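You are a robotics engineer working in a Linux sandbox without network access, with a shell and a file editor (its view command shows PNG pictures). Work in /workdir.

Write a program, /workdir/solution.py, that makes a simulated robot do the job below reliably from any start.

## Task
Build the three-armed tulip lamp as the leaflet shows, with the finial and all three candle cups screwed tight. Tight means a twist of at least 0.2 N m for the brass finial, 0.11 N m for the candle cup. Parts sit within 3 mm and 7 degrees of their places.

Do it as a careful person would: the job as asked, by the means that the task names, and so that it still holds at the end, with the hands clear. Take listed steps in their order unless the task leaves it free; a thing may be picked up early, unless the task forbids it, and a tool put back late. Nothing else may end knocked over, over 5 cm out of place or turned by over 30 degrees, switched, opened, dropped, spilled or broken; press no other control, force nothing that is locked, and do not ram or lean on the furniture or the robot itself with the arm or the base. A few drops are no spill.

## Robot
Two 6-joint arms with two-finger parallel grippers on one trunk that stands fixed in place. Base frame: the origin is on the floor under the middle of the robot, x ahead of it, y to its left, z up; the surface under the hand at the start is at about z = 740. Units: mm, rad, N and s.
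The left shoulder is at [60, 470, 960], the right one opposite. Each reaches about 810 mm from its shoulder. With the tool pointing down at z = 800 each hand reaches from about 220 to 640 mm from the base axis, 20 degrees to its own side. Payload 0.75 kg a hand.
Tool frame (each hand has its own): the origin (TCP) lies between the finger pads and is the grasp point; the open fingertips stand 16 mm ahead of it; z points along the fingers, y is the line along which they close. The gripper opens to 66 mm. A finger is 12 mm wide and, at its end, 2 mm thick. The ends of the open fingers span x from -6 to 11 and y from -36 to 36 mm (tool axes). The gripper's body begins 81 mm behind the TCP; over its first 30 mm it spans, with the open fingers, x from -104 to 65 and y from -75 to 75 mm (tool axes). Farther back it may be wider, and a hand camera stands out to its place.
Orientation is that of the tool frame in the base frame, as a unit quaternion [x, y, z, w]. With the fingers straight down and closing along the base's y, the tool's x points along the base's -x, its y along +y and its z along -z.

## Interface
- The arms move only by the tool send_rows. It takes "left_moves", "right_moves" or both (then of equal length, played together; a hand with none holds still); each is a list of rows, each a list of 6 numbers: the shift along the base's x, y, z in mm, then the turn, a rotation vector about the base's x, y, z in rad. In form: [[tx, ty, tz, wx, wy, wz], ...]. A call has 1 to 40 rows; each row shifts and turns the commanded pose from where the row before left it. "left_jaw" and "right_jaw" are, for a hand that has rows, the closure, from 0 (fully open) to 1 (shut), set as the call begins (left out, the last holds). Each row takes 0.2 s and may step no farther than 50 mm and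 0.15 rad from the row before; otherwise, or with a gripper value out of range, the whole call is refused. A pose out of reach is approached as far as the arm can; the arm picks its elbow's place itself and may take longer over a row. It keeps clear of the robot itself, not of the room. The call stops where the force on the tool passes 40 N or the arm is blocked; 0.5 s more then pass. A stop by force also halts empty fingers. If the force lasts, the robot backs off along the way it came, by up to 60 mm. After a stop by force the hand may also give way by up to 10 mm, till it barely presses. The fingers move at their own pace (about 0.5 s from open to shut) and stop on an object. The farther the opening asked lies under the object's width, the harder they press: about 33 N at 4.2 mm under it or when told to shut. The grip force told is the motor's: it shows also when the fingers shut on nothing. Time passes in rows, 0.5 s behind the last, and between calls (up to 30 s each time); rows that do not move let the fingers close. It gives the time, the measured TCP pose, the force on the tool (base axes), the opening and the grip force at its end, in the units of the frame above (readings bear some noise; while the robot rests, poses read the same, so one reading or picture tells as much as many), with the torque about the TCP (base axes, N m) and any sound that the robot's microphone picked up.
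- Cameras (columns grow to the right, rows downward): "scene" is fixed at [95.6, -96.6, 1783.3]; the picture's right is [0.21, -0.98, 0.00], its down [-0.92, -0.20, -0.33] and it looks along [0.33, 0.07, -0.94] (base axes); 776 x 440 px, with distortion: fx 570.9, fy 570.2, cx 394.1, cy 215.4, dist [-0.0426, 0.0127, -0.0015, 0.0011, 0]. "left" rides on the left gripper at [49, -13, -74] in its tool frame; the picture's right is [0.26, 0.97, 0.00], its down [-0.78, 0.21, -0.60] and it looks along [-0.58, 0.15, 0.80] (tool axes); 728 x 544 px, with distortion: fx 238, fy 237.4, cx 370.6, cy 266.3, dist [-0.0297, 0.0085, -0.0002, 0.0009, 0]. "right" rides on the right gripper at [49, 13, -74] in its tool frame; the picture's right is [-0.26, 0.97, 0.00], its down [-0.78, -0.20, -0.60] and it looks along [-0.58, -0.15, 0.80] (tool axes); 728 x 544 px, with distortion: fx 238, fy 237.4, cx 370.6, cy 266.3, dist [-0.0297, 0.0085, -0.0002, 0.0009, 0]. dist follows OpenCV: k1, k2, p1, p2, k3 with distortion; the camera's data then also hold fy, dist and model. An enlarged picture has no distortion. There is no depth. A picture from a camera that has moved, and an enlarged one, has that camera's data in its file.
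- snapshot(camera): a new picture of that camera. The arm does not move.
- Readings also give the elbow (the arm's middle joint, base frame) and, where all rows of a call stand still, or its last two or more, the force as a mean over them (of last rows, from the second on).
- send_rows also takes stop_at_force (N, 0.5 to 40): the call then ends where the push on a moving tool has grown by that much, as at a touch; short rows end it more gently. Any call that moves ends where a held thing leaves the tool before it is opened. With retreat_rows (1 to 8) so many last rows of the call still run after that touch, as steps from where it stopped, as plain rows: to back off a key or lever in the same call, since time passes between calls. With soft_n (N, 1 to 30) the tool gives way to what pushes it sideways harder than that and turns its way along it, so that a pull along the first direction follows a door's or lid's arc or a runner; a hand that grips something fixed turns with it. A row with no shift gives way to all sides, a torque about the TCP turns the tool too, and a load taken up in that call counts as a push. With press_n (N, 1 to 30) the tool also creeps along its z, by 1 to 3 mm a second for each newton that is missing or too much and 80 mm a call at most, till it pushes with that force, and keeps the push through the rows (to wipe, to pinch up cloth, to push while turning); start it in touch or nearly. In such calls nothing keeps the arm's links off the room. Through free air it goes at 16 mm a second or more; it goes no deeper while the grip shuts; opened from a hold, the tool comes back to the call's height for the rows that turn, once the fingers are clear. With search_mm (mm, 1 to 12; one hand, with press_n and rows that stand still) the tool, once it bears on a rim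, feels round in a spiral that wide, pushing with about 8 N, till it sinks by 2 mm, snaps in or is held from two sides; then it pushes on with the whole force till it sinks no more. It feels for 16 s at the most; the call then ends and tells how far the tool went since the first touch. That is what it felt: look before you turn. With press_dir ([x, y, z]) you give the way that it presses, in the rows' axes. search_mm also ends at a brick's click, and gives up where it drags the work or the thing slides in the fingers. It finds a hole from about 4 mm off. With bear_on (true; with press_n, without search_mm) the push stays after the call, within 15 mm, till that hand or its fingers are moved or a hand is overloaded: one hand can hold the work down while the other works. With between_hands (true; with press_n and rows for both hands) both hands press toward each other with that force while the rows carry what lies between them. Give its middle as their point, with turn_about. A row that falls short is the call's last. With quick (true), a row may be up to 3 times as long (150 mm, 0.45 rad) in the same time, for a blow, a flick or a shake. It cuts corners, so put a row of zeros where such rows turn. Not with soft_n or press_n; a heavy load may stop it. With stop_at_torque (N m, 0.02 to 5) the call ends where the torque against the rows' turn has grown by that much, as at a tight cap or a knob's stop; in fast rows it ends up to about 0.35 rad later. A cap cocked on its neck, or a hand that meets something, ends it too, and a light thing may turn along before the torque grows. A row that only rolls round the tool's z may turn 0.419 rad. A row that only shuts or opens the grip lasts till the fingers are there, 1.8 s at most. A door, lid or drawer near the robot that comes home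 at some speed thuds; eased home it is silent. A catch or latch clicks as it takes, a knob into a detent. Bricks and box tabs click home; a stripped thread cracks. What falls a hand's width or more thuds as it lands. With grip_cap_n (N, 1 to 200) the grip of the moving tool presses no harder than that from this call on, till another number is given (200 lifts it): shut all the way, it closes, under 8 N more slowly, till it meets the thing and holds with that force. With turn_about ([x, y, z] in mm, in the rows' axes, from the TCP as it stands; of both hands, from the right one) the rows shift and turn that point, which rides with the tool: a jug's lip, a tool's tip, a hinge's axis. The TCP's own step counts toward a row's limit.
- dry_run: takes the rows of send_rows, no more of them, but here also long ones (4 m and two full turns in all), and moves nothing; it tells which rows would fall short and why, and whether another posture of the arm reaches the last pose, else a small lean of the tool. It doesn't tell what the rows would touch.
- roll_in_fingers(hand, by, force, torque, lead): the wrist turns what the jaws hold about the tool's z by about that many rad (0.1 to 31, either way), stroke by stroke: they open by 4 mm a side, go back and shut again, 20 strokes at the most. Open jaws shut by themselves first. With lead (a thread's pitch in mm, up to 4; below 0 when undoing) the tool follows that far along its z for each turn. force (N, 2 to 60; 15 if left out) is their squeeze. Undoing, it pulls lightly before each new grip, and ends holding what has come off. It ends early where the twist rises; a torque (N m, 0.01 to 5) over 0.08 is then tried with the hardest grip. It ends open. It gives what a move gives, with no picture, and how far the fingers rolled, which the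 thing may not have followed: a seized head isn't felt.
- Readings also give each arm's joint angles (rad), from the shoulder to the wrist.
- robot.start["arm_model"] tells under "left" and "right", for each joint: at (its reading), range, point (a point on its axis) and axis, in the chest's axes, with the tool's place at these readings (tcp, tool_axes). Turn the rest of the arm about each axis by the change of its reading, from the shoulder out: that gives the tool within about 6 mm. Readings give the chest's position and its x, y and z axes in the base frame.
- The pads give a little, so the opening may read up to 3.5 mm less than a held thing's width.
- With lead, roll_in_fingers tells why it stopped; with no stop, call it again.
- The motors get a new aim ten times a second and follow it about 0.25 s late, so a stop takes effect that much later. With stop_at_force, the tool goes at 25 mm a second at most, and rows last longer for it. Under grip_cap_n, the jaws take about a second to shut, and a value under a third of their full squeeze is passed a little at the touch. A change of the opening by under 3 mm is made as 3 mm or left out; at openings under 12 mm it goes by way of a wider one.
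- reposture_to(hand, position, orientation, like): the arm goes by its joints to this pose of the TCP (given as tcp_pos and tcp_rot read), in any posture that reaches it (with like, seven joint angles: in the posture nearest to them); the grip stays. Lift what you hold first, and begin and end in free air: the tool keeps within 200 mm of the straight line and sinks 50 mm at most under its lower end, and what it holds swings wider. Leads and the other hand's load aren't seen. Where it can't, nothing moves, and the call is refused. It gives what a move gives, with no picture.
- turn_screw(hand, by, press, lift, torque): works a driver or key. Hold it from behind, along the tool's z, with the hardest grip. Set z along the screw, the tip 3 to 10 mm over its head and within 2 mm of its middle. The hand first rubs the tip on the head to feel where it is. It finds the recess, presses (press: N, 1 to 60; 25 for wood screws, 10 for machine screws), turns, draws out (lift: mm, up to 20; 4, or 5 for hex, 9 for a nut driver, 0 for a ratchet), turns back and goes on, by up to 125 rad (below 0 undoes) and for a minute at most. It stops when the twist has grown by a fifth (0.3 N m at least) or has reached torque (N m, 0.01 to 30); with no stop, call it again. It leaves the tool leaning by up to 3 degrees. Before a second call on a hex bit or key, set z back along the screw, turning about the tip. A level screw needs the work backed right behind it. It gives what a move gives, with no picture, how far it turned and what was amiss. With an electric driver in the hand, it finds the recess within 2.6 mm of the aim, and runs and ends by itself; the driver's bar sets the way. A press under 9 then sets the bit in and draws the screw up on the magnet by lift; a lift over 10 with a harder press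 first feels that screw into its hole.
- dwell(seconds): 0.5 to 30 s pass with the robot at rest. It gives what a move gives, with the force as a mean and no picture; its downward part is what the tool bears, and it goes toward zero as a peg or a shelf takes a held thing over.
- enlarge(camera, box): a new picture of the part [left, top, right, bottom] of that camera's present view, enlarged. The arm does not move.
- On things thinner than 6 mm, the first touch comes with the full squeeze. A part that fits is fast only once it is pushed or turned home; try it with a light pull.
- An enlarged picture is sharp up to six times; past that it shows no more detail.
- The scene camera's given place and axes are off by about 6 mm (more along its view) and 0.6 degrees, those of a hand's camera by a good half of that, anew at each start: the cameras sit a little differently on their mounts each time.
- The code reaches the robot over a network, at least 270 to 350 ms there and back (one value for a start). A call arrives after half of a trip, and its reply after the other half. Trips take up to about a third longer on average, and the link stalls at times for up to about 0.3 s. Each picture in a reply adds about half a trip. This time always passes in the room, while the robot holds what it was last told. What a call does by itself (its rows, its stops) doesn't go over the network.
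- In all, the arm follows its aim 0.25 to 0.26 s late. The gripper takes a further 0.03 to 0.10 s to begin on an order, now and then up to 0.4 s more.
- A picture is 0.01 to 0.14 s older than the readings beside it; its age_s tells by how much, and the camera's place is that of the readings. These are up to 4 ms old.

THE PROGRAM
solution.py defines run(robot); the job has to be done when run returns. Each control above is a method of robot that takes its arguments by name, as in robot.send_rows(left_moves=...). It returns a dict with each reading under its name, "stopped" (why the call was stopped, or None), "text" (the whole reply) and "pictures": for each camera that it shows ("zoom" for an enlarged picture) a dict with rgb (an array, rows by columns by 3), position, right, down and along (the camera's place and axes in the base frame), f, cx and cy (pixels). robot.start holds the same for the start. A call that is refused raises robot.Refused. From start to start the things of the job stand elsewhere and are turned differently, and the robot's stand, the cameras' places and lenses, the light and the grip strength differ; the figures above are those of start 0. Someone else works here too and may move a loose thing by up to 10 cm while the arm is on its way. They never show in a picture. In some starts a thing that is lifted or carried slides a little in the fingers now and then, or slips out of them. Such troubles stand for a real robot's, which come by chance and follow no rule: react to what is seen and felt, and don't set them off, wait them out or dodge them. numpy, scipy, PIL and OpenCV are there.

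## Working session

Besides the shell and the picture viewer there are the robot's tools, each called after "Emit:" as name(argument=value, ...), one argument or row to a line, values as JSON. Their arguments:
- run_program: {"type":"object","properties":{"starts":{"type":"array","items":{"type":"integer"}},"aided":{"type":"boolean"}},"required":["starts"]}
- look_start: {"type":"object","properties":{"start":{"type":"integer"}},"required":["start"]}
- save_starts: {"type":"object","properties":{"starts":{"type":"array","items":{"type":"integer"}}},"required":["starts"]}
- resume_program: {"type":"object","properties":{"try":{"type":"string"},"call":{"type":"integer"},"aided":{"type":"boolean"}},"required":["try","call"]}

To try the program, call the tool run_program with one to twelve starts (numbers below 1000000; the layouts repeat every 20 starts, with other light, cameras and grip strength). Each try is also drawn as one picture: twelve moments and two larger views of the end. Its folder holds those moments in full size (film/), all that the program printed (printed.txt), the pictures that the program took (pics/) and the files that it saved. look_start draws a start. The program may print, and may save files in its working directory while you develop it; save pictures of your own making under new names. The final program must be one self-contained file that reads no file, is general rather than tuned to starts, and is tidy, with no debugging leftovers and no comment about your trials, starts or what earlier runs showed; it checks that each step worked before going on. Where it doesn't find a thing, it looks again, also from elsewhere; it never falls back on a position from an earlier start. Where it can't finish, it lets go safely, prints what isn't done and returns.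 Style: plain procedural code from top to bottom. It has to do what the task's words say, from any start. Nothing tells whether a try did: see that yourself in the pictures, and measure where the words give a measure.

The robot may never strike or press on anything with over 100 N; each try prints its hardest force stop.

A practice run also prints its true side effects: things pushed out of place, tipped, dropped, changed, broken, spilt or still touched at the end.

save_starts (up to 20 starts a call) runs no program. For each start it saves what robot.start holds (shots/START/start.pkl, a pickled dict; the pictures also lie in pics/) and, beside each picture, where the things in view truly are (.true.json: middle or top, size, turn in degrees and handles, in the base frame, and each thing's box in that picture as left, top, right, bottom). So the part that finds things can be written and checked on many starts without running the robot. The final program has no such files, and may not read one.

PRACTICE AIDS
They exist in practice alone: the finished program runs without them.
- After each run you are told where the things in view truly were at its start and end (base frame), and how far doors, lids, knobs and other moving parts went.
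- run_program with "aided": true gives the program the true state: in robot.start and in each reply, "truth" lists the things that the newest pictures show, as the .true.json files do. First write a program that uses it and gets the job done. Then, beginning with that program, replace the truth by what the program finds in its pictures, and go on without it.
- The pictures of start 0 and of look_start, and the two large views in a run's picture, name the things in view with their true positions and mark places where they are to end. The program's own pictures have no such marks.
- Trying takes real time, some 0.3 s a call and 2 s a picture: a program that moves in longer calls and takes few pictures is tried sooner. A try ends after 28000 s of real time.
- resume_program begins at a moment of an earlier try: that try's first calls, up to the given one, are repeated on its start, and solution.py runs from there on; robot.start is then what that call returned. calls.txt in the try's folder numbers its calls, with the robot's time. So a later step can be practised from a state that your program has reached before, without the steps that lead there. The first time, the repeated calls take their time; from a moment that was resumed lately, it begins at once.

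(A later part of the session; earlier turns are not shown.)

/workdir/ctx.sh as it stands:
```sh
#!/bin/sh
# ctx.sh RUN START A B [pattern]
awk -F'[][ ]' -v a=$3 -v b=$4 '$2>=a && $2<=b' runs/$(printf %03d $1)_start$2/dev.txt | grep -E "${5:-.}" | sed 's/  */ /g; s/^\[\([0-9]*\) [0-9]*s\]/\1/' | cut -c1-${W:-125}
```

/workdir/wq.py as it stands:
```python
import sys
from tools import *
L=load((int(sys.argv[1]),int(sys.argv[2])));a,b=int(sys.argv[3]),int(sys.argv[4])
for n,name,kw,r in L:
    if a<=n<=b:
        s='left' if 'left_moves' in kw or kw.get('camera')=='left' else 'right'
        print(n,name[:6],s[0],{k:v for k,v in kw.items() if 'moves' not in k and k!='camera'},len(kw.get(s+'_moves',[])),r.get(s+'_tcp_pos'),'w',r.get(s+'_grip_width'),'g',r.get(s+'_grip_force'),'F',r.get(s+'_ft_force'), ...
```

```bash
cd /workdir && python3 wq.py 22 2 1046 1056 | cut -c1-130; W=140 ./ctx.sh 22 2 1040 1056 "fit.*cup|move" ; W=140 ./ctx.sh 22 2 100 116 "move|REPLY|GRIP"; python3 wq.py 22 2 111 113 | cut -c1-170; ls runs/022_start2/fits | wc -l
```

```text
1046 send_r r {'grip_cap_n': 200, 'right_jaw': 0.3939393939393939} 1 [333.6, -379.2, 807.8] w 40.0 g 0.0 F [2.3, 2.1, 2.2] 
1047 dry_ru r {} 4 None w None g None F None 
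1048 send_r r {} 5 [334.3, -379.3, 802.3] w 40.0 g 0.0 F [0.6, 2.5, 5.6] 
1049 send_r r {} 7 [334.1, -379.2, 773.7] w 40.0 g 0.0 F [-5.0, -4.0, 7.1] 
1050 send_r r {} 7 [333.9, -379.8, 767.3] w 40.0 g 0.1 F [-6.3, -3.7, 7.1] 
1051 send_r r {} 7 [333.5, -379.4, 762.1] w 40.0 g 0.1 F [-3.7, -3.2, 6.1] 
1052 send_r r {} 7 [333.8, -379.1, 757.7] w 40.0 g 0.0 F [-3.0, -1.1, 7.0] 
1053 send_r r {} 7 [332.9, -380.3, 751.5] w 39.8 g 0.0 F [-6.5, -6.3, 9.3] 
1054 send_r r {} 3 [332.9, -380.3, 751.5] w 39.8 g 0.0 F [2.4, 4.6, -0.3] 
1055 send_r r {'grip_cap_n': 25, 'right_jaw': 1.0} 1 [333.3, -380.1, 751.6] w 33.6 g 23.3 F [0.1, 1.3, 0.3] 
1056 send_r r {} 3 [333.3, -380.1, 751.6] w 33.6 g 23.3 F [0.6, 0.7, -0.8] 
1043 move r 40 free (339.3 -378.2 814.3) miss (0.28 -0.41 2.32)(5 -1 9) F (1 2 6)
1044 fit#609 1044 cup review z1.0 sh0.86 n173 su1.1 (-0.42 -0.24 3.14)(-8 15 3)
1045 fit#611 1045 cup reach_for z4.1 sh0.82 n168 su1.4 (-0.15 -0.08 0.48)(4 -13 4)
1048 move r 4 free (339.5 -378.5 805.9) miss (-0.40 -0.25 -0.32)(-10 2 2) F (1 2 6)
1049 move r 6 free (339.5 -378.5 777.0) miss (-0.63 -0.85 -0.46)(-2 1 -4) F (-5 -4 7)
1050 move r 3 free (339.5 -378.5 771.0) miss (-0.56 -0.44 0.22)(-1 -3 -6) F (-6 -4 7)
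1051 move r 3 free (339.5 -378.5 765.0) miss (-0.22 -0.72 -0.63)(-2 -1 -2) F (-4 -3 6)
1052 move r 3 free (339.5 -378.5 760.0) miss (-0.65 -1.09 -1.06)(-6 1 -6) F (-3 -1 7)
1053 move r 3 free (339.5 -378.5 755.0) miss (0.31 -0.10 0.06)(-2 2 1) F (-6 -6 9)
101 move l 42 free (257.0 287.9 802.2) miss (-2.64 -0.30 0.63)(1 3 -5) F (3 -0 6)
103 move l 2 free (257.0 287.9 798.1) miss (0.81 0.29 0.64)(4 -5 3) F (2 -2 5)
104 move l 3 free (257.0 287.9 792.1) miss (0.73 0.50 0.15)(2 -3 3) F (2 -1 5)
105 move l 3 free (257.0 287.9 787.1) miss (0.13 -0.62 -0.17)(1 -4 4) F (-1 -0 6)
106 move l 3 free (257.0 287.9 782.1) miss (0.36 -0.02 0.51)(1 -5 -0) F (1 1 5)
107 move l 3 touch (257.0 287.9 776.1) miss (0.13 0.30 -0.25)(2 -0 2) F (3 -2 4)
108 move l 3 touch (257.0 287.9 770.6) miss (-0.41 0.46 -1.08)(2 9 8) F (-0 1 5)
109 move l 3 touch (257.0 287.9 765.1) miss (-0.76 0.69 -0.79)(2 10 6) F (-1 2 5)
110 move l 3 touch (257.0 287.9 759.6) miss (-0.48 0.42 -1.13)(0 8 9) F (-5 5 10)
111 move l 3 touch (257.0 287.9 754.1) miss (-1.20 0.78 -3.06)(2 10 8) F (-4 4 19)
112 REPLY stopped in row 6 (left hand): the force on the tool passed its limit at 40 
113 move l 4 touch (257.0 287.9 748.6) miss (-2.32 1.02 -8.60)(4 10 -11) F (-12 9 32)
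116 move l 6 free (260.1 285.5 782.2) miss (-1.89 2.09 -2.04)(6 4 1) F (-1 2 -9)
111 send_r l {} 7 [256.6, 284.5, 756.1] w 53.1 g 19.9 F [-3.8, 4.4, 18.9] 
112 send_r l {} 8 [256.5, 284.5, 756.2] w 53.1 g 20.0 F [-3.1, 2.3, 2.8] stopped in row 6 (left hand): the force 
113 send_r l {} 12 [257.7, 284.2, 756.0] w 53.1 g 20.4 F [-11.9, 9.4, 31.6] 
716
```

```bash
cd /workdir; ls; wc -l src/*.py; cat build.sh
```

```text
build.sh
ctx.sh
dev.py
e1.py
ed.py
lag.py
mkres.py
models.py
pics
reg.py
rp.py
runs
s2.py
sf.py
shots
show_layouts.py
solution.py
src
src_v1
src_v2
start0
t1.py
t10.py
t11.py
t12.py
t2.py
t20.py
t21.py
t22.py
t3.py
t4.py
t5.py
t6.py
t7.py
t8.py
t9.py
tools.py
tq.py
v
wq.py
   106 src/a_geom.py
   161 src/b_shapes.py
   101 src/base0.py
   193 src/c_fit.py
   157 src/c_fit_old.py
   136 src/d_parts.py
   232 src/e_arm.py
    22 src/exp1.py
    14 src/exp2.py
    25 src/exp3.py
    23 src/exp4.py
    68 src/exp5.py
    58 src/exp6.py
    12 src/exp7.py
   314 src/f_see.py
   192 src/g_plan.py
   694 src/h_job.py
    21 src/logwrap.py
    24 src/resume_state.py
    47 src/x1.py
    52 src/x2.py
    22 src/x3.py
   131 src/z_dev.py
  2805 total
#!/bin/bash
# usage: build.sh [final]
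cd /workdir/src
cat a_geom.py b_shapes.py c_fit.py d_parts.py e_arm.py f_see.py g_plan.py h_job.py > ../solution.py
if [ "$1" != final ]; then cat z_dev.py $1 >> ../solution.py; fi
cd .. && python3 -c "import solution" && rm -rf __pycache__ && wc -l solution.py
```

```bash
cd /workdir; cat src/a_geom.py src/b_shapes.py src/d_parts.py
```

```text
from itertools import product

import cv2
import numpy as np
from scipy import ndimage
from scipy.interpolate import CubicSpline
from scipy.spatial import ConvexHull
from scipy.spatial.transform import Rotation

UP = np.array([0.0, 0.0, 1.0])
TABLE = 740.0
TABLE_COLOUR = np.array([104.0, 130.0, 112.0])
deg = np.radians


# ---------------------------------------------------------------- poses

def turn(v):
    """Rotation matrix of a rotation vector."""
    return cv2.Rodrigues(np.asarray(v, float))[0]


def rotvec(R):
    return Rotation.from_matrix(R[:3, :3]).as_rotvec()


def pose(p=(0, 0, 0), R=np.eye(3)):
    T = np.eye(4)
    T[:3, :3], T[:3, 3] = R, p
    return T


def upright(x, y, z, yaw=0.0):
    return pose((x, y, z), turn((0, 0, yaw)))


def inv(T):
    return pose(-T[:3, :3].T @ T[:3, 3], T[:3, :3].T)


def carry(T, X):
    return np.asarray(X, float) @ T[:3, :3].T + T[:3, 3]


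def unit(v):
    return v / np.maximum(np.linalg.norm(v, axis=-1, keepdims=True), 1e-9)


def wrap(a, period=2 * np.pi):
    return (a + period / 2) % period - period / 2


def yaw_of(T):
    return np.arctan2(T[1, 0], T[0, 0])


def lean_of(T):
    return np.arccos(np.clip(T[2, 2], -1, 1))


def swing(a, b):
    """The shortest rotation that takes direction a to direction b."""
    axis = np.cross(a, b)
    return turn(unit(axis) * np.arctan2(np.linalg.norm(axis), a @ b))


def nudged(T, step):
    """T shifted by step[:3] and turned by step[3:], both in its own axes."""
    return T @ pose(step[:3], turn(step[3:]))


def difference(A, B):
    """The step that nudges A into B."""
    D = inv(A) @ B
    return np.r_[D[:3, 3], rotvec(D)]


def both(R):
    """A rotation acting on steps (shift and turn)."""
    return np.kron(np.eye(2), R[:3, :3])


def lever(a, b):
    """Takes a small step of a rigid body, given at its point a, to its point b."""
    M = np.eye(6)
    M[:3, 3:] = np.cross(np.eye(3), b - a).T
    return M


def moved(T, step):
    """T shifted by step[:3] and turned by step[3:], both in the outer axes."""
    return pose(T[:3, 3] + step[:3], turn(step[3:]) @ T[:3, :3])


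def step_between(A, B):
    """The step that moves A into B."""
    return np.r_[B[:3, 3] - A[:3, 3], rotvec(B[:3, :3] @ A[:3, :3].T)]


def raised(T, height):
    return pose(T[:3, 3] + height * UP, T[:3, :3])


def pointing_down(yaw, tilt=0.0):
    """The tool's axes with the camera looking toward the azimuth yaw and the fingers leaning that way by tilt."""
    return turn((0, 0, yaw)) @ turn((0, -tilt, 0)) @ np.diag([-1.0, 1.0, -1.0])

# ---------------------------------------------------------------- shapes
# A shape holds sharp edges (point, direction), pairs of neighbouring surface points
# with their normals (the outline passes between them) and solids that hide things.

def shape(edges=(), skins=(), solids=()):
    pairs = []
    for X, N in skins:
        grid = np.concatenate([X, N], -1)
        pairs.append(np.concatenate([grid[1:], grid[:-1]], -1).reshape(-1, 12))
        pairs.append(np.concatenate([grid[:, 1:], grid[:, :-1]], -1).reshape(-1, 12))
    return dict(edges=np.vstack([np.zeros((0, 6)), *edges]),
                pairs=np.vstack([np.zeros((0, 12)), *pairs]), solids=list(solids))


def joined(*pieces):
    """One shape out of (shape, pose) pieces."""
    edges, pairs, solids = [], [], []
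    for s, T in pieces:
        for rows, out in ((s['edges'], edges), (s['pairs'], pairs)):
            v = rows.reshape(-1, 2, 3) @ T[:3, :3].T
            v[:, 0] += T[:3, 3]
            out.append(v.reshape(rows.shape))
        solids += [(T @ S, lo, hi, depth) for S, lo, hi, depth in s['solids']]
    return dict(edges=np.vstack(edges), pairs=np.vstack(pairs), solids=solids)


def line(a, b, gap=1.2):
    a, b = np.array(a, float), np.array(b, float)
    n = max(1, int(np.linalg.norm(b - a) / gap))
    X = a + (b - a) * ((np.arange(n) + 0.5) / n)[:, None]
    return np.c_[X, np.tile(unit(b - a), (n, 1))]


def ring(r, z, gap=1.2):
    a = np.linspace(0, 2 * np.pi, int(np.clip(2 * np.pi * r / gap, 16, 160)), endpoint=False)
    return np.c_[r * np.cos(a), r * np.sin(a), z + 0 * a, -np.sin(a), np.cos(a), 0 * a]


def depth_map(mask, corner, cell):
    """A function that tells how deep points (a, b) lie within a drawn figure."""
    depth = (ndimage.distance_transform_edt(mask) * cell - cell / 2).astype(np.float32)

    def depth_at(a, b):
        i = np.clip(np.rint((b - corner[1]) / cell).astype(int), 0, depth.shape[0] - 1)
        j = np.clip(np.rint((a - corner[0]) / cell).astype(int), 0, depth.shape[1] - 1)
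        return depth[i, j]
    return depth_at


def lathe(profile, rings=(), gap=1.2):
    """A turned solid. The (r, z) profile runs counterclockwise; rings lists its crisp corners."""
    P = np.array(profile, float)
    along = np.diff(P, axis=0)
    normal = unit(np.c_[along[:, 1], -along[:, 0]])
    rows = []
    for i, n in enumerate(normal):
        count = max(1, int(np.linalg.norm(along[i]) / gap))
        rows += [np.r_[P[i] + along[i] * (k + 0.5) / count, n] for k in range(count)]
        if i + 1 < len(normal) and i + 1 not in rings and n[0] * normal[i + 1, 1] > n[1] * normal[i + 1, 0]:
            rows += [np.r_[P[i + 1], n], np.r_[P[i + 1], normal[i + 1]]]
        else:
            rows.append(np.full(4, np.nan))
    r, z, nr, nz = np.array(rows).T[:, :, None]
    a = np.linspace(0, 2 * np.pi, 73)
    skin = (np.stack([r * np.cos(a), r * np.sin(a), z + 0 * a], -1),
            np.stack([nr * np.cos(a), nr * np.sin(a), nz + 0 * a], -1))
    cell, (r1, z1), z0 = 0.125, P.max(0), P[:, 1].min()
    corner = np.array([-2.0, z0 - 1])
    mask = np.zeros((int((z1 - z0 + 2) / cell), int((r1 + 3) / cell)), np.uint8)
    figure = np.where(P == [0, np.inf], -2, P)
    cv2.fillPoly(mask, [np.rint((figure - corner) / cell).astype(np.int32)], 1)
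    depth_at = depth_map(mask, corner, cell)
    solid = (pose(), (-r1, -r1, z0), (r1, r1, z1), lambda X: depth_at(np.hypot(X[..., 0], X[..., 1]), X[..., 2]))
    return shape([ring(*P[i], gap) for i in rings], [skin], [solid])


def rectangle(lo, hi, z, inset=0.0):
    """The four sides of a level rectangle, short of its corners by inset."""
    (x0, y0), (x1, y1) = lo[:2], hi[:2]
    return [line((x0 + inset, y, z), (x1 - inset, y, z)) for y in (y0, y1)] + \
           [line((x, y0 + inset, z), (x, y1 - inset, z)) for x in (x0, x1)]


def block(lo, hi, radius):
    """A box with rounded edges."""
    lo, hi = np.array(lo, float), np.array(hi, float)
    middle, half = (lo + hi) / 2, (hi - lo) / 2 - radius
    skins = []
    for i in range(3):
        j, k = (i + 1) % 3, (i + 2) % 3
        for a0 in np.arange(4) * np.pi / 2:
            a = a0 + np.linspace(0, np.pi / 2, 5)
            t = np.linspace(-half[i], half[i], max(2, int(2 * half[i] / 1.2)))
            X, N = np.zeros((2, len(t), 5, 3))
            N[..., j], N[..., k] = np.cos(a), np.sin(a)
            X[..., i] = t[:, None]
            X[..., j], X[..., k] = np.sign(np.cos(a[2])) * half[j], np.sign(np.sin(a[2])) * half[k]
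            skins.append((middle + X + radius * N, N))

    def depth(X):
        return radius - np.linalg.norm(np.maximum(abs(X - middle) - half, 0), axis=-1)
    return shape(skins=skins, solids=[(pose(), lo, hi, depth)])


def tube(path, radius):
    """A round tube along a path of (x, z) points."""
    P = np.array(path, float)
    along = unit(np.gradient(P, axis=0))
    a = np.linspace(0, 2 * np.pi, 25)
    N = np.stack([-along[:, 1:] * np.cos(a), np.sin(a) + 0 * along[:, 1:], along[:, :1] * np.cos(a)], -1)
    X = np.c_[P[:, 0], 0 * P[:, 0], P[:, 1]][:, None] + radius * N
    cell, corner, far = 0.125, P.min(0) - radius - 1, P.max(0) + radius + 1
    mask = np.ones(((far - corner) / cell).astype(int)[::-1], np.uint8)
    cv2.polylines(mask, [np.rint((P - corner) / cell).astype(np.int32)], False, 0)
    away = depth_map(mask, corner, cell)
    solid = (pose(), (corner[0], -radius, corner[1]), (far[0], radius, far[1]),
             lambda X: radius - np.hypot(away(X[..., 0], X[..., 2]), X[..., 1]))
    return shape(skins=[(X, N)], solids=[solid])


def hull(points):
    """A convex solid that only hides things."""
    points = np.array(points, float)
    planes = np.unique(ConvexHull(points).equations.round(5), axis=0)
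    return shape(solids=[(pose(), points.min(0), points.max(0), lambda X: -(X @ planes[:, :3].T + planes[:, 3]).max(-1))])


def blocked(X, way, solids, start, end, sink):
    """Which of the lines from X along way, between start and end, sink that deep into a solid."""
    out = np.zeros(len(X), bool)
    for S, lo, hi, depth in solids:
        P, W = (X - S[:3, 3]) @ S[:3, :3], way @ S[:3, :3] + 1e-9
        t0, t1 = (np.array(lo) - P) / W, (np.array(hi) - P) / W
        near, far = np.maximum(np.minimum(t0, t1).max(1), start), np.minimum(np.maximum(t0, t1).min(1), end)
        test = np.flatnonzero((far > near) & ~out)
        if len(test):
            length = (far - near)[test, None]
            t = near[test, None] + length * np.linspace(0, 1, int(np.clip(length.max(), 4, 70))) ** 1.4
            out[test] = depth(P[test, None] + t[..., None] * W[test, None]).max(1) > sink
    return out


def outline(model, eye, others=()):
    """The visible edge points of a shape, the direction across the edge at each,
    and whether the shape ends there in that direction."""
    A, B = model['pairs'][:, :6], model['pairs'][:, 6:]
    a, b = (np.einsum('ij,ij->i', P[:, 3:], eye - P[:, :3]) for P in (A, B))
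    k = np.flatnonzero(a * b < 0)
    rim = A[k] + (B[k] - A[k]) * (a[k] / (a[k] - b[k]))[:, None]
    rim = rim[np.unique(np.rint(rim[:, :3] / 0.7), axis=0, return_index=True)[1]]
    edges = model['edges']
    across = np.cross(edges[:, 3:], unit(eye - edges[:, :3]))
    clear = np.linalg.norm(across, axis=1) > 0.25
    X = np.vstack([rim[:, :3], edges[clear, :3]])
    N = unit(np.vstack([rim[:, 3:], across[clear]]))
    way = unit(eye - X)
    seen = ~blocked(X, way, list(others) + model['solids'], 0.3, np.linalg.norm(eye - X, axis=1), 0.22)
    X, N, way = X[seen], N[seen], way[seen]
    ahead, behind = (blocked(X + side * N, way, model['solids'], -150, 4, 0) for side in (0.8, -0.8))
    return X, np.where((ahead & ~behind)[:, None], -N, N), ahead != behind


# ---------------------------------------------------------------- the lamp's parts and the gripper

def corners(lo, hi):
    return np.array([(x, y, z) for x in (lo[0], hi[0]) for y in (lo[1], hi[1]) for z in (lo[2], hi[2])], float)


def foot_shape():
    body = lathe([(0, 0), (68, 0), (68, 4), (66, 7), (48, 12.6), (15, 25.5), (9.2, 36), (15, 45.5), (9, 53.7), (14, 58.5),
                  (14, 60), (4, 60), (4, 119), (3.88, 119.5), (3.88, 130), (3.05, 130.5), (3.05, 132), (0, 132)],
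                 rings=(1, 10, 16), gap=1.5)
    return joined((body, pose()), (shape([ring(65, 7.2, 2), ring(66.3, 7.2, 2)]), pose()))


def bead_shape():
    half = [(4.5, 1.5), (6, 0), (12, 0), (14.5, 3), (17, 6), (18.4, 9), (18.95, 12)]
    return lathe(half + [(19, 14)] + [(r, 28 - z) for r, z in half[::-1]] + half[:1], rings=(0, 1, 2, 12, 13, 14))


def hub_shape():
    lo, hi = (13.7, -6.75, 0), (34.4, 6.75, 20)
    socket = joined((block(lo, hi, 0.45), pose()), (hull(corners((9, -5, 0), (13.7, 5, 19.5))), pose()),
                    (shape(rectangle((16.7, -3.3), (31.4, 3.3), 20, 0.8) + rectangle(lo, hi, 19.7, 1.2)), pose()))
    body = lathe([(4.4, 0), (11, 0), (11, 32), (4.4, 32), (4.4, 0)], rings=(1, 2, 3))
    return joined((body, pose()), *[(socket, upright(0, 0, 0, deg(a))) for a in (0, 120, 240)])


def arm_shape():
    """The origin lies where the tenon meets the head; x points to the stud."""
    knots = np.array([(0.1, 10.7), (1.8, 14), (6.5, 22.5), (13, 25.3), (24.8, 21.4), (30.2, 10), (33, -1), (38.4, -9.8),
                      (51, -13), (67.7, -9.7), (70.9, 1), (70.8, 13)])
    length = np.r_[0, np.cumsum(np.linalg.norm(np.diff(knots, axis=0), axis=1))]
    curve = tube(CubicSpline(length, knots)(np.arange(0, length[-1], 1.2)), 4.7)
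    collar = lathe([(0, 14.2), (6, 14.2), (9, 17), (9, 21), (2.9, 21), (2.9, 31.8), (1.95, 33), (0, 33)], rings=(2, 3, 6))
    return joined((block((-6.2, -2, -19), (6.2, 2, 0), 1.2), pose()), (block((-9.8, -5.4, 0), (9.8, 5.4, 11.7), 2.6), pose()),
                  (curve, pose()), (collar, pose((71, 0, 0))))


def shade_pieces():
    wall = [(0, 0), (17.5, 0), (17.5, 20), (19.8, 27), (24.3, 35), (27.4, 43), (27.5, 52), (25.8, 62), (24.8, 72), (25, 82), (26.6, 91)]
    glass = dict(lathe(wall, rings=(1,), gap=1.6), solids=lathe(wall + [(29.5, 99), (0, 99)])['solids'])
    return [(glass, 'glass'), (shape([ring(28.7, 99.2), ring(27.75, 49.6, 3), ring(27.35, 55.5, 3)]), 'gilt')]


def grips(point, pad, width, cost=0.0, per_tilt=5.0, facings=(0,), tilts=(0, 10, -10, 20, -20, 30, 40), cants=(0,)):
    """Ways to hold a part by a point, where it is that wide, with the point pad of the tool.
    Each gives the tool's pose in the part's frame and how unwelcome it is."""
    ways = []
    for facing, tilt, cant in product(deg(facings), deg(tilts), deg(cants)):
        R = pointing_down(facing, tilt) @ turn((cant, 0, 0))
        ways.append(dict(pose=pose(point - R @ pad, R), pad=np.array(pad, float), width=width,
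                         cost=cost + per_tilt * abs(tilt) + 10 * abs(cant) + 0.5 * abs(facing)))
    return ways


def slanted(point, pad, width, facings=(0,)):
    """Grips from the side, for a part that has fallen over."""
    tilts = np.array([35, 40, 45, 50, 55, 60, 65, 75, 90, 105, 120, 125, 130, 135, 140, 145])
    return grips(point, pad, width, 25, 0, facings, np.r_[tilts, -tilts])


def part(pieces, count, side, ways, squeeze, entry, falls=(), push=5.0, period=0.0, thread=0.0, tight=0.0):
    """entry is the height over its seat at which a part first meets the lamp, and thread that at which its thread
    catches. falls are the turns in degrees by which it may fall over, push is how far the soft arm may be led past it
    to press it in, period the angle after which it looks the same (0 if it is round), and tight the twist it needs."""
    cloud = np.vstack([np.vstack([s['pairs'][:, :3], s['edges'][:, :3]]) for s, _ in pieces])
    cloud = cloud[np.isfinite(cloud).all(1)]
    cloud = cloud[np.unique(np.rint(cloud / 4), axis=0, return_index=True)[1]]
    middle = (cloud.min(0) + cloud.max(0)) / 2 * ((1, 0, 1) if period > np.pi else (0, 0, 1))
    return dict(items=[(s, material, pose()) for s, material in pieces], material=pieces[0][1], cloud=cloud, middle=middle,
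                radius=np.linalg.norm((cloud - middle)[:, :2], axis=1).max(), count=count, side=side,
                grips=sorted(ways, key=lambda way: way['cost']), squeeze=squeeze, entry=entry,
                falls=[turn(deg(fall)) for fall in falls], push=push, period=period, thread=thread, tight=tight)


def leans(*angles):
    return [(0, -angle, 0) for angle in angles]


FINIAL = dict(lathe([(0, 0), (9, 0), (9, 13), (6, 17), (11.9, 22.3), (11.9, 33.5), (2.05, 48), (0, 48)], rings=(1, 2, 6)), rough=0.4)
PAN = lathe([(3.4, 0), (16, 0), (27, 4), (27, 12), (24, 12), (24, 5.6), (13, 3), (3.4, 3), (3.4, 0)], rings=(1, 2, 3, 4, 5, 7))
CUP = lathe([(0, 0), (11, 0), (8.5, 9), (19, 13), (19, 16), (14, 16), (14, 36), (13, 38), (11.9, 38), (10.7, 37), (10.7, 16), (0, 16)],
            rings=(1, 3, 4, 5, 7, 8))
CANDLE = lathe([(0, 0), (8.5, 0), (10, 2), (10, 67.8), (8, 70), (0, 70)], rings=(3, 4))
GRIPS = {
    'foot': grips((0, 0, 74), (3, 0, 8), 8),
    'bead': grips((0, 0, 14), (3, 0, 8), 38) + slanted((0, 0, 14), (3.5, 0, 10), 38),
    'hub': grips((26, 0, 12), (3.5, 0, 7), 13.5, facings=(0, 180)) + slanted((27, 0, 12), (3.5, 0, 9), 13.5, (0, 180)),
    'finial': grips((0, 0, 28), (0, 0, 7), 24, per_tilt=15) + slanted((0, 0, 28), (3.5, 0, 10), 24),
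    'arm': grips((3, 0, 7), (3.5, 0, 11.5), 10.5, facings=(0, 180))
    + grips((8, 0, 21), (3.5, 0, 11), 9.4, 14, facings=(0, 180), cants=(0, 10, -10, 20, -20))
    + slanted((31.5, 0, 4), (3.5, 0, 12.5), 9.4, (90, -90)),
    'pan': grips((0, 0, 8.5), (3.5, 0, 11), 54) + slanted((0, 0, 6), (3.5, 0, 13), 54),
    'cup': grips((0, 0, 30), (0, 0, 7), 28, per_tilt=15) + slanted((0, 0, 30), (3.5, 0, 10), 28),
    'candle': grips((0, 0, 50), (3, 0, 5), 20) + slanted((0, 0, 42), (3.5, 0, 11), 20),
    'shade': grips((0, 0, 99), (3, 0, 0), 57) + slanted((0, 0, 47), (3, 0, 6), 55),
}
PARTS = {
    'foot': part([(foot_shape(), 'brass')], 1, 'right', GRIPS['foot'], 200, 0),
    'bead': part([(bead_shape(), 'turquoise')], 1, 'right', GRIPS['bead'], 25, 72, leans(90)),
    'hub': part([(hub_shape(), 'brass')], 1, 'right', GRIPS['hub'], 200, 44, leans(90, 135, 180), push=10, period=deg(120)),
    'finial': part([(FINIAL, 'brass')], 1, 'right', GRIPS['finial'], 25, 12, leans(86), thread=7, tight=0.2),
    'arm': part([(arm_shape(), 'brass')], 3, 'left', GRIPS['arm'], 200, 19, [(83, 0, 0), (-83, 0, 0)], push=18, period=deg(360)),
    'pan': part([(PAN, 'copper')], 3, 'left', GRIPS['pan'], 20, 12, leans(80, 180)),
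    'cup': part([(CUP, 'brass')], 3, 'right', GRIPS['cup'], 25, 9, leans(58, 104, 180), thread=3, tight=0.11),
    'candle': part([(CANDLE, 'wax')], 3, 'left', GRIPS['candle'], 15, 22, leans(90), push=8),
    'shade': part(shade_pieces(), 3, 'right', GRIPS['shade'], 15, 77, leans(89, 180)),
}
# The wooden racks, in the frame of a part that stands in them, and that frame's height.
RACKS = {'arm': (776.0, [corners((-11, -8, -26), (11, 8, -0.5)), corners((-15, -28, -36), (15, 28, -26))]),
         'candle': (745.0, [corners((-17, -17, -5), (17, 17, 17))])}
GRIPPER_BODY = [corners((-35, -75, -130), (35, 75, -81)), corners((-104, -32, -140), (65, 32, -81)),
                corners((35, -28, -95), (66, 28, -66)), corners((-40, -40, -230), (40, 40, -130))]


def finger_corners(width):
    """For each finger the corners of its tip, its waist and its root."""
    tip = [(-1.4, -0.1, 16), (8.85, -0.1, 16), (8.85, 0.8, 16), (-1.4, 0.8, 16)]
    waist = [(-15.5, 3.67, -25), (17, 3.67, -25), (17, 18.5, -25), (-15.5, 18.5, -25)]
    root = [(x, y, z) for x, z in ((-23, -52), (26, -52), (-16, -72), (20, -72)) for y in (6, 28)]
    return [[(np.array(P) + (0, width / 2, 0)) * (1, side, 1) for P in (tip, waist, root)] for side in (1, -1)]


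def finger_items(width, T=np.eye(4)):
    items = []
    for tip, waist, root in finger_corners(width):
        edges = [line(tip[0], waist[0]), line(tip[2], waist[2]), line(tip[0], tip[1], 0.5)]
        items.append((shape(edges, solids=hull(np.r_[tip, waist])['solids'] + hull(np.r_[waist, root])['solids']), 'black', T))
    return items


def gripper_hulls(width):
    """The convex pieces of the gripper: corners and face planes."""
    pieces = GRIPPER_BODY + [P for tip, waist, root in finger_corners(width) for P in (np.r_[tip, waist], np.r_[waist, root])]
    return [(P, np.unique(ConvexHull(P).equations.round(4), axis=0)) for P in pieces]
```

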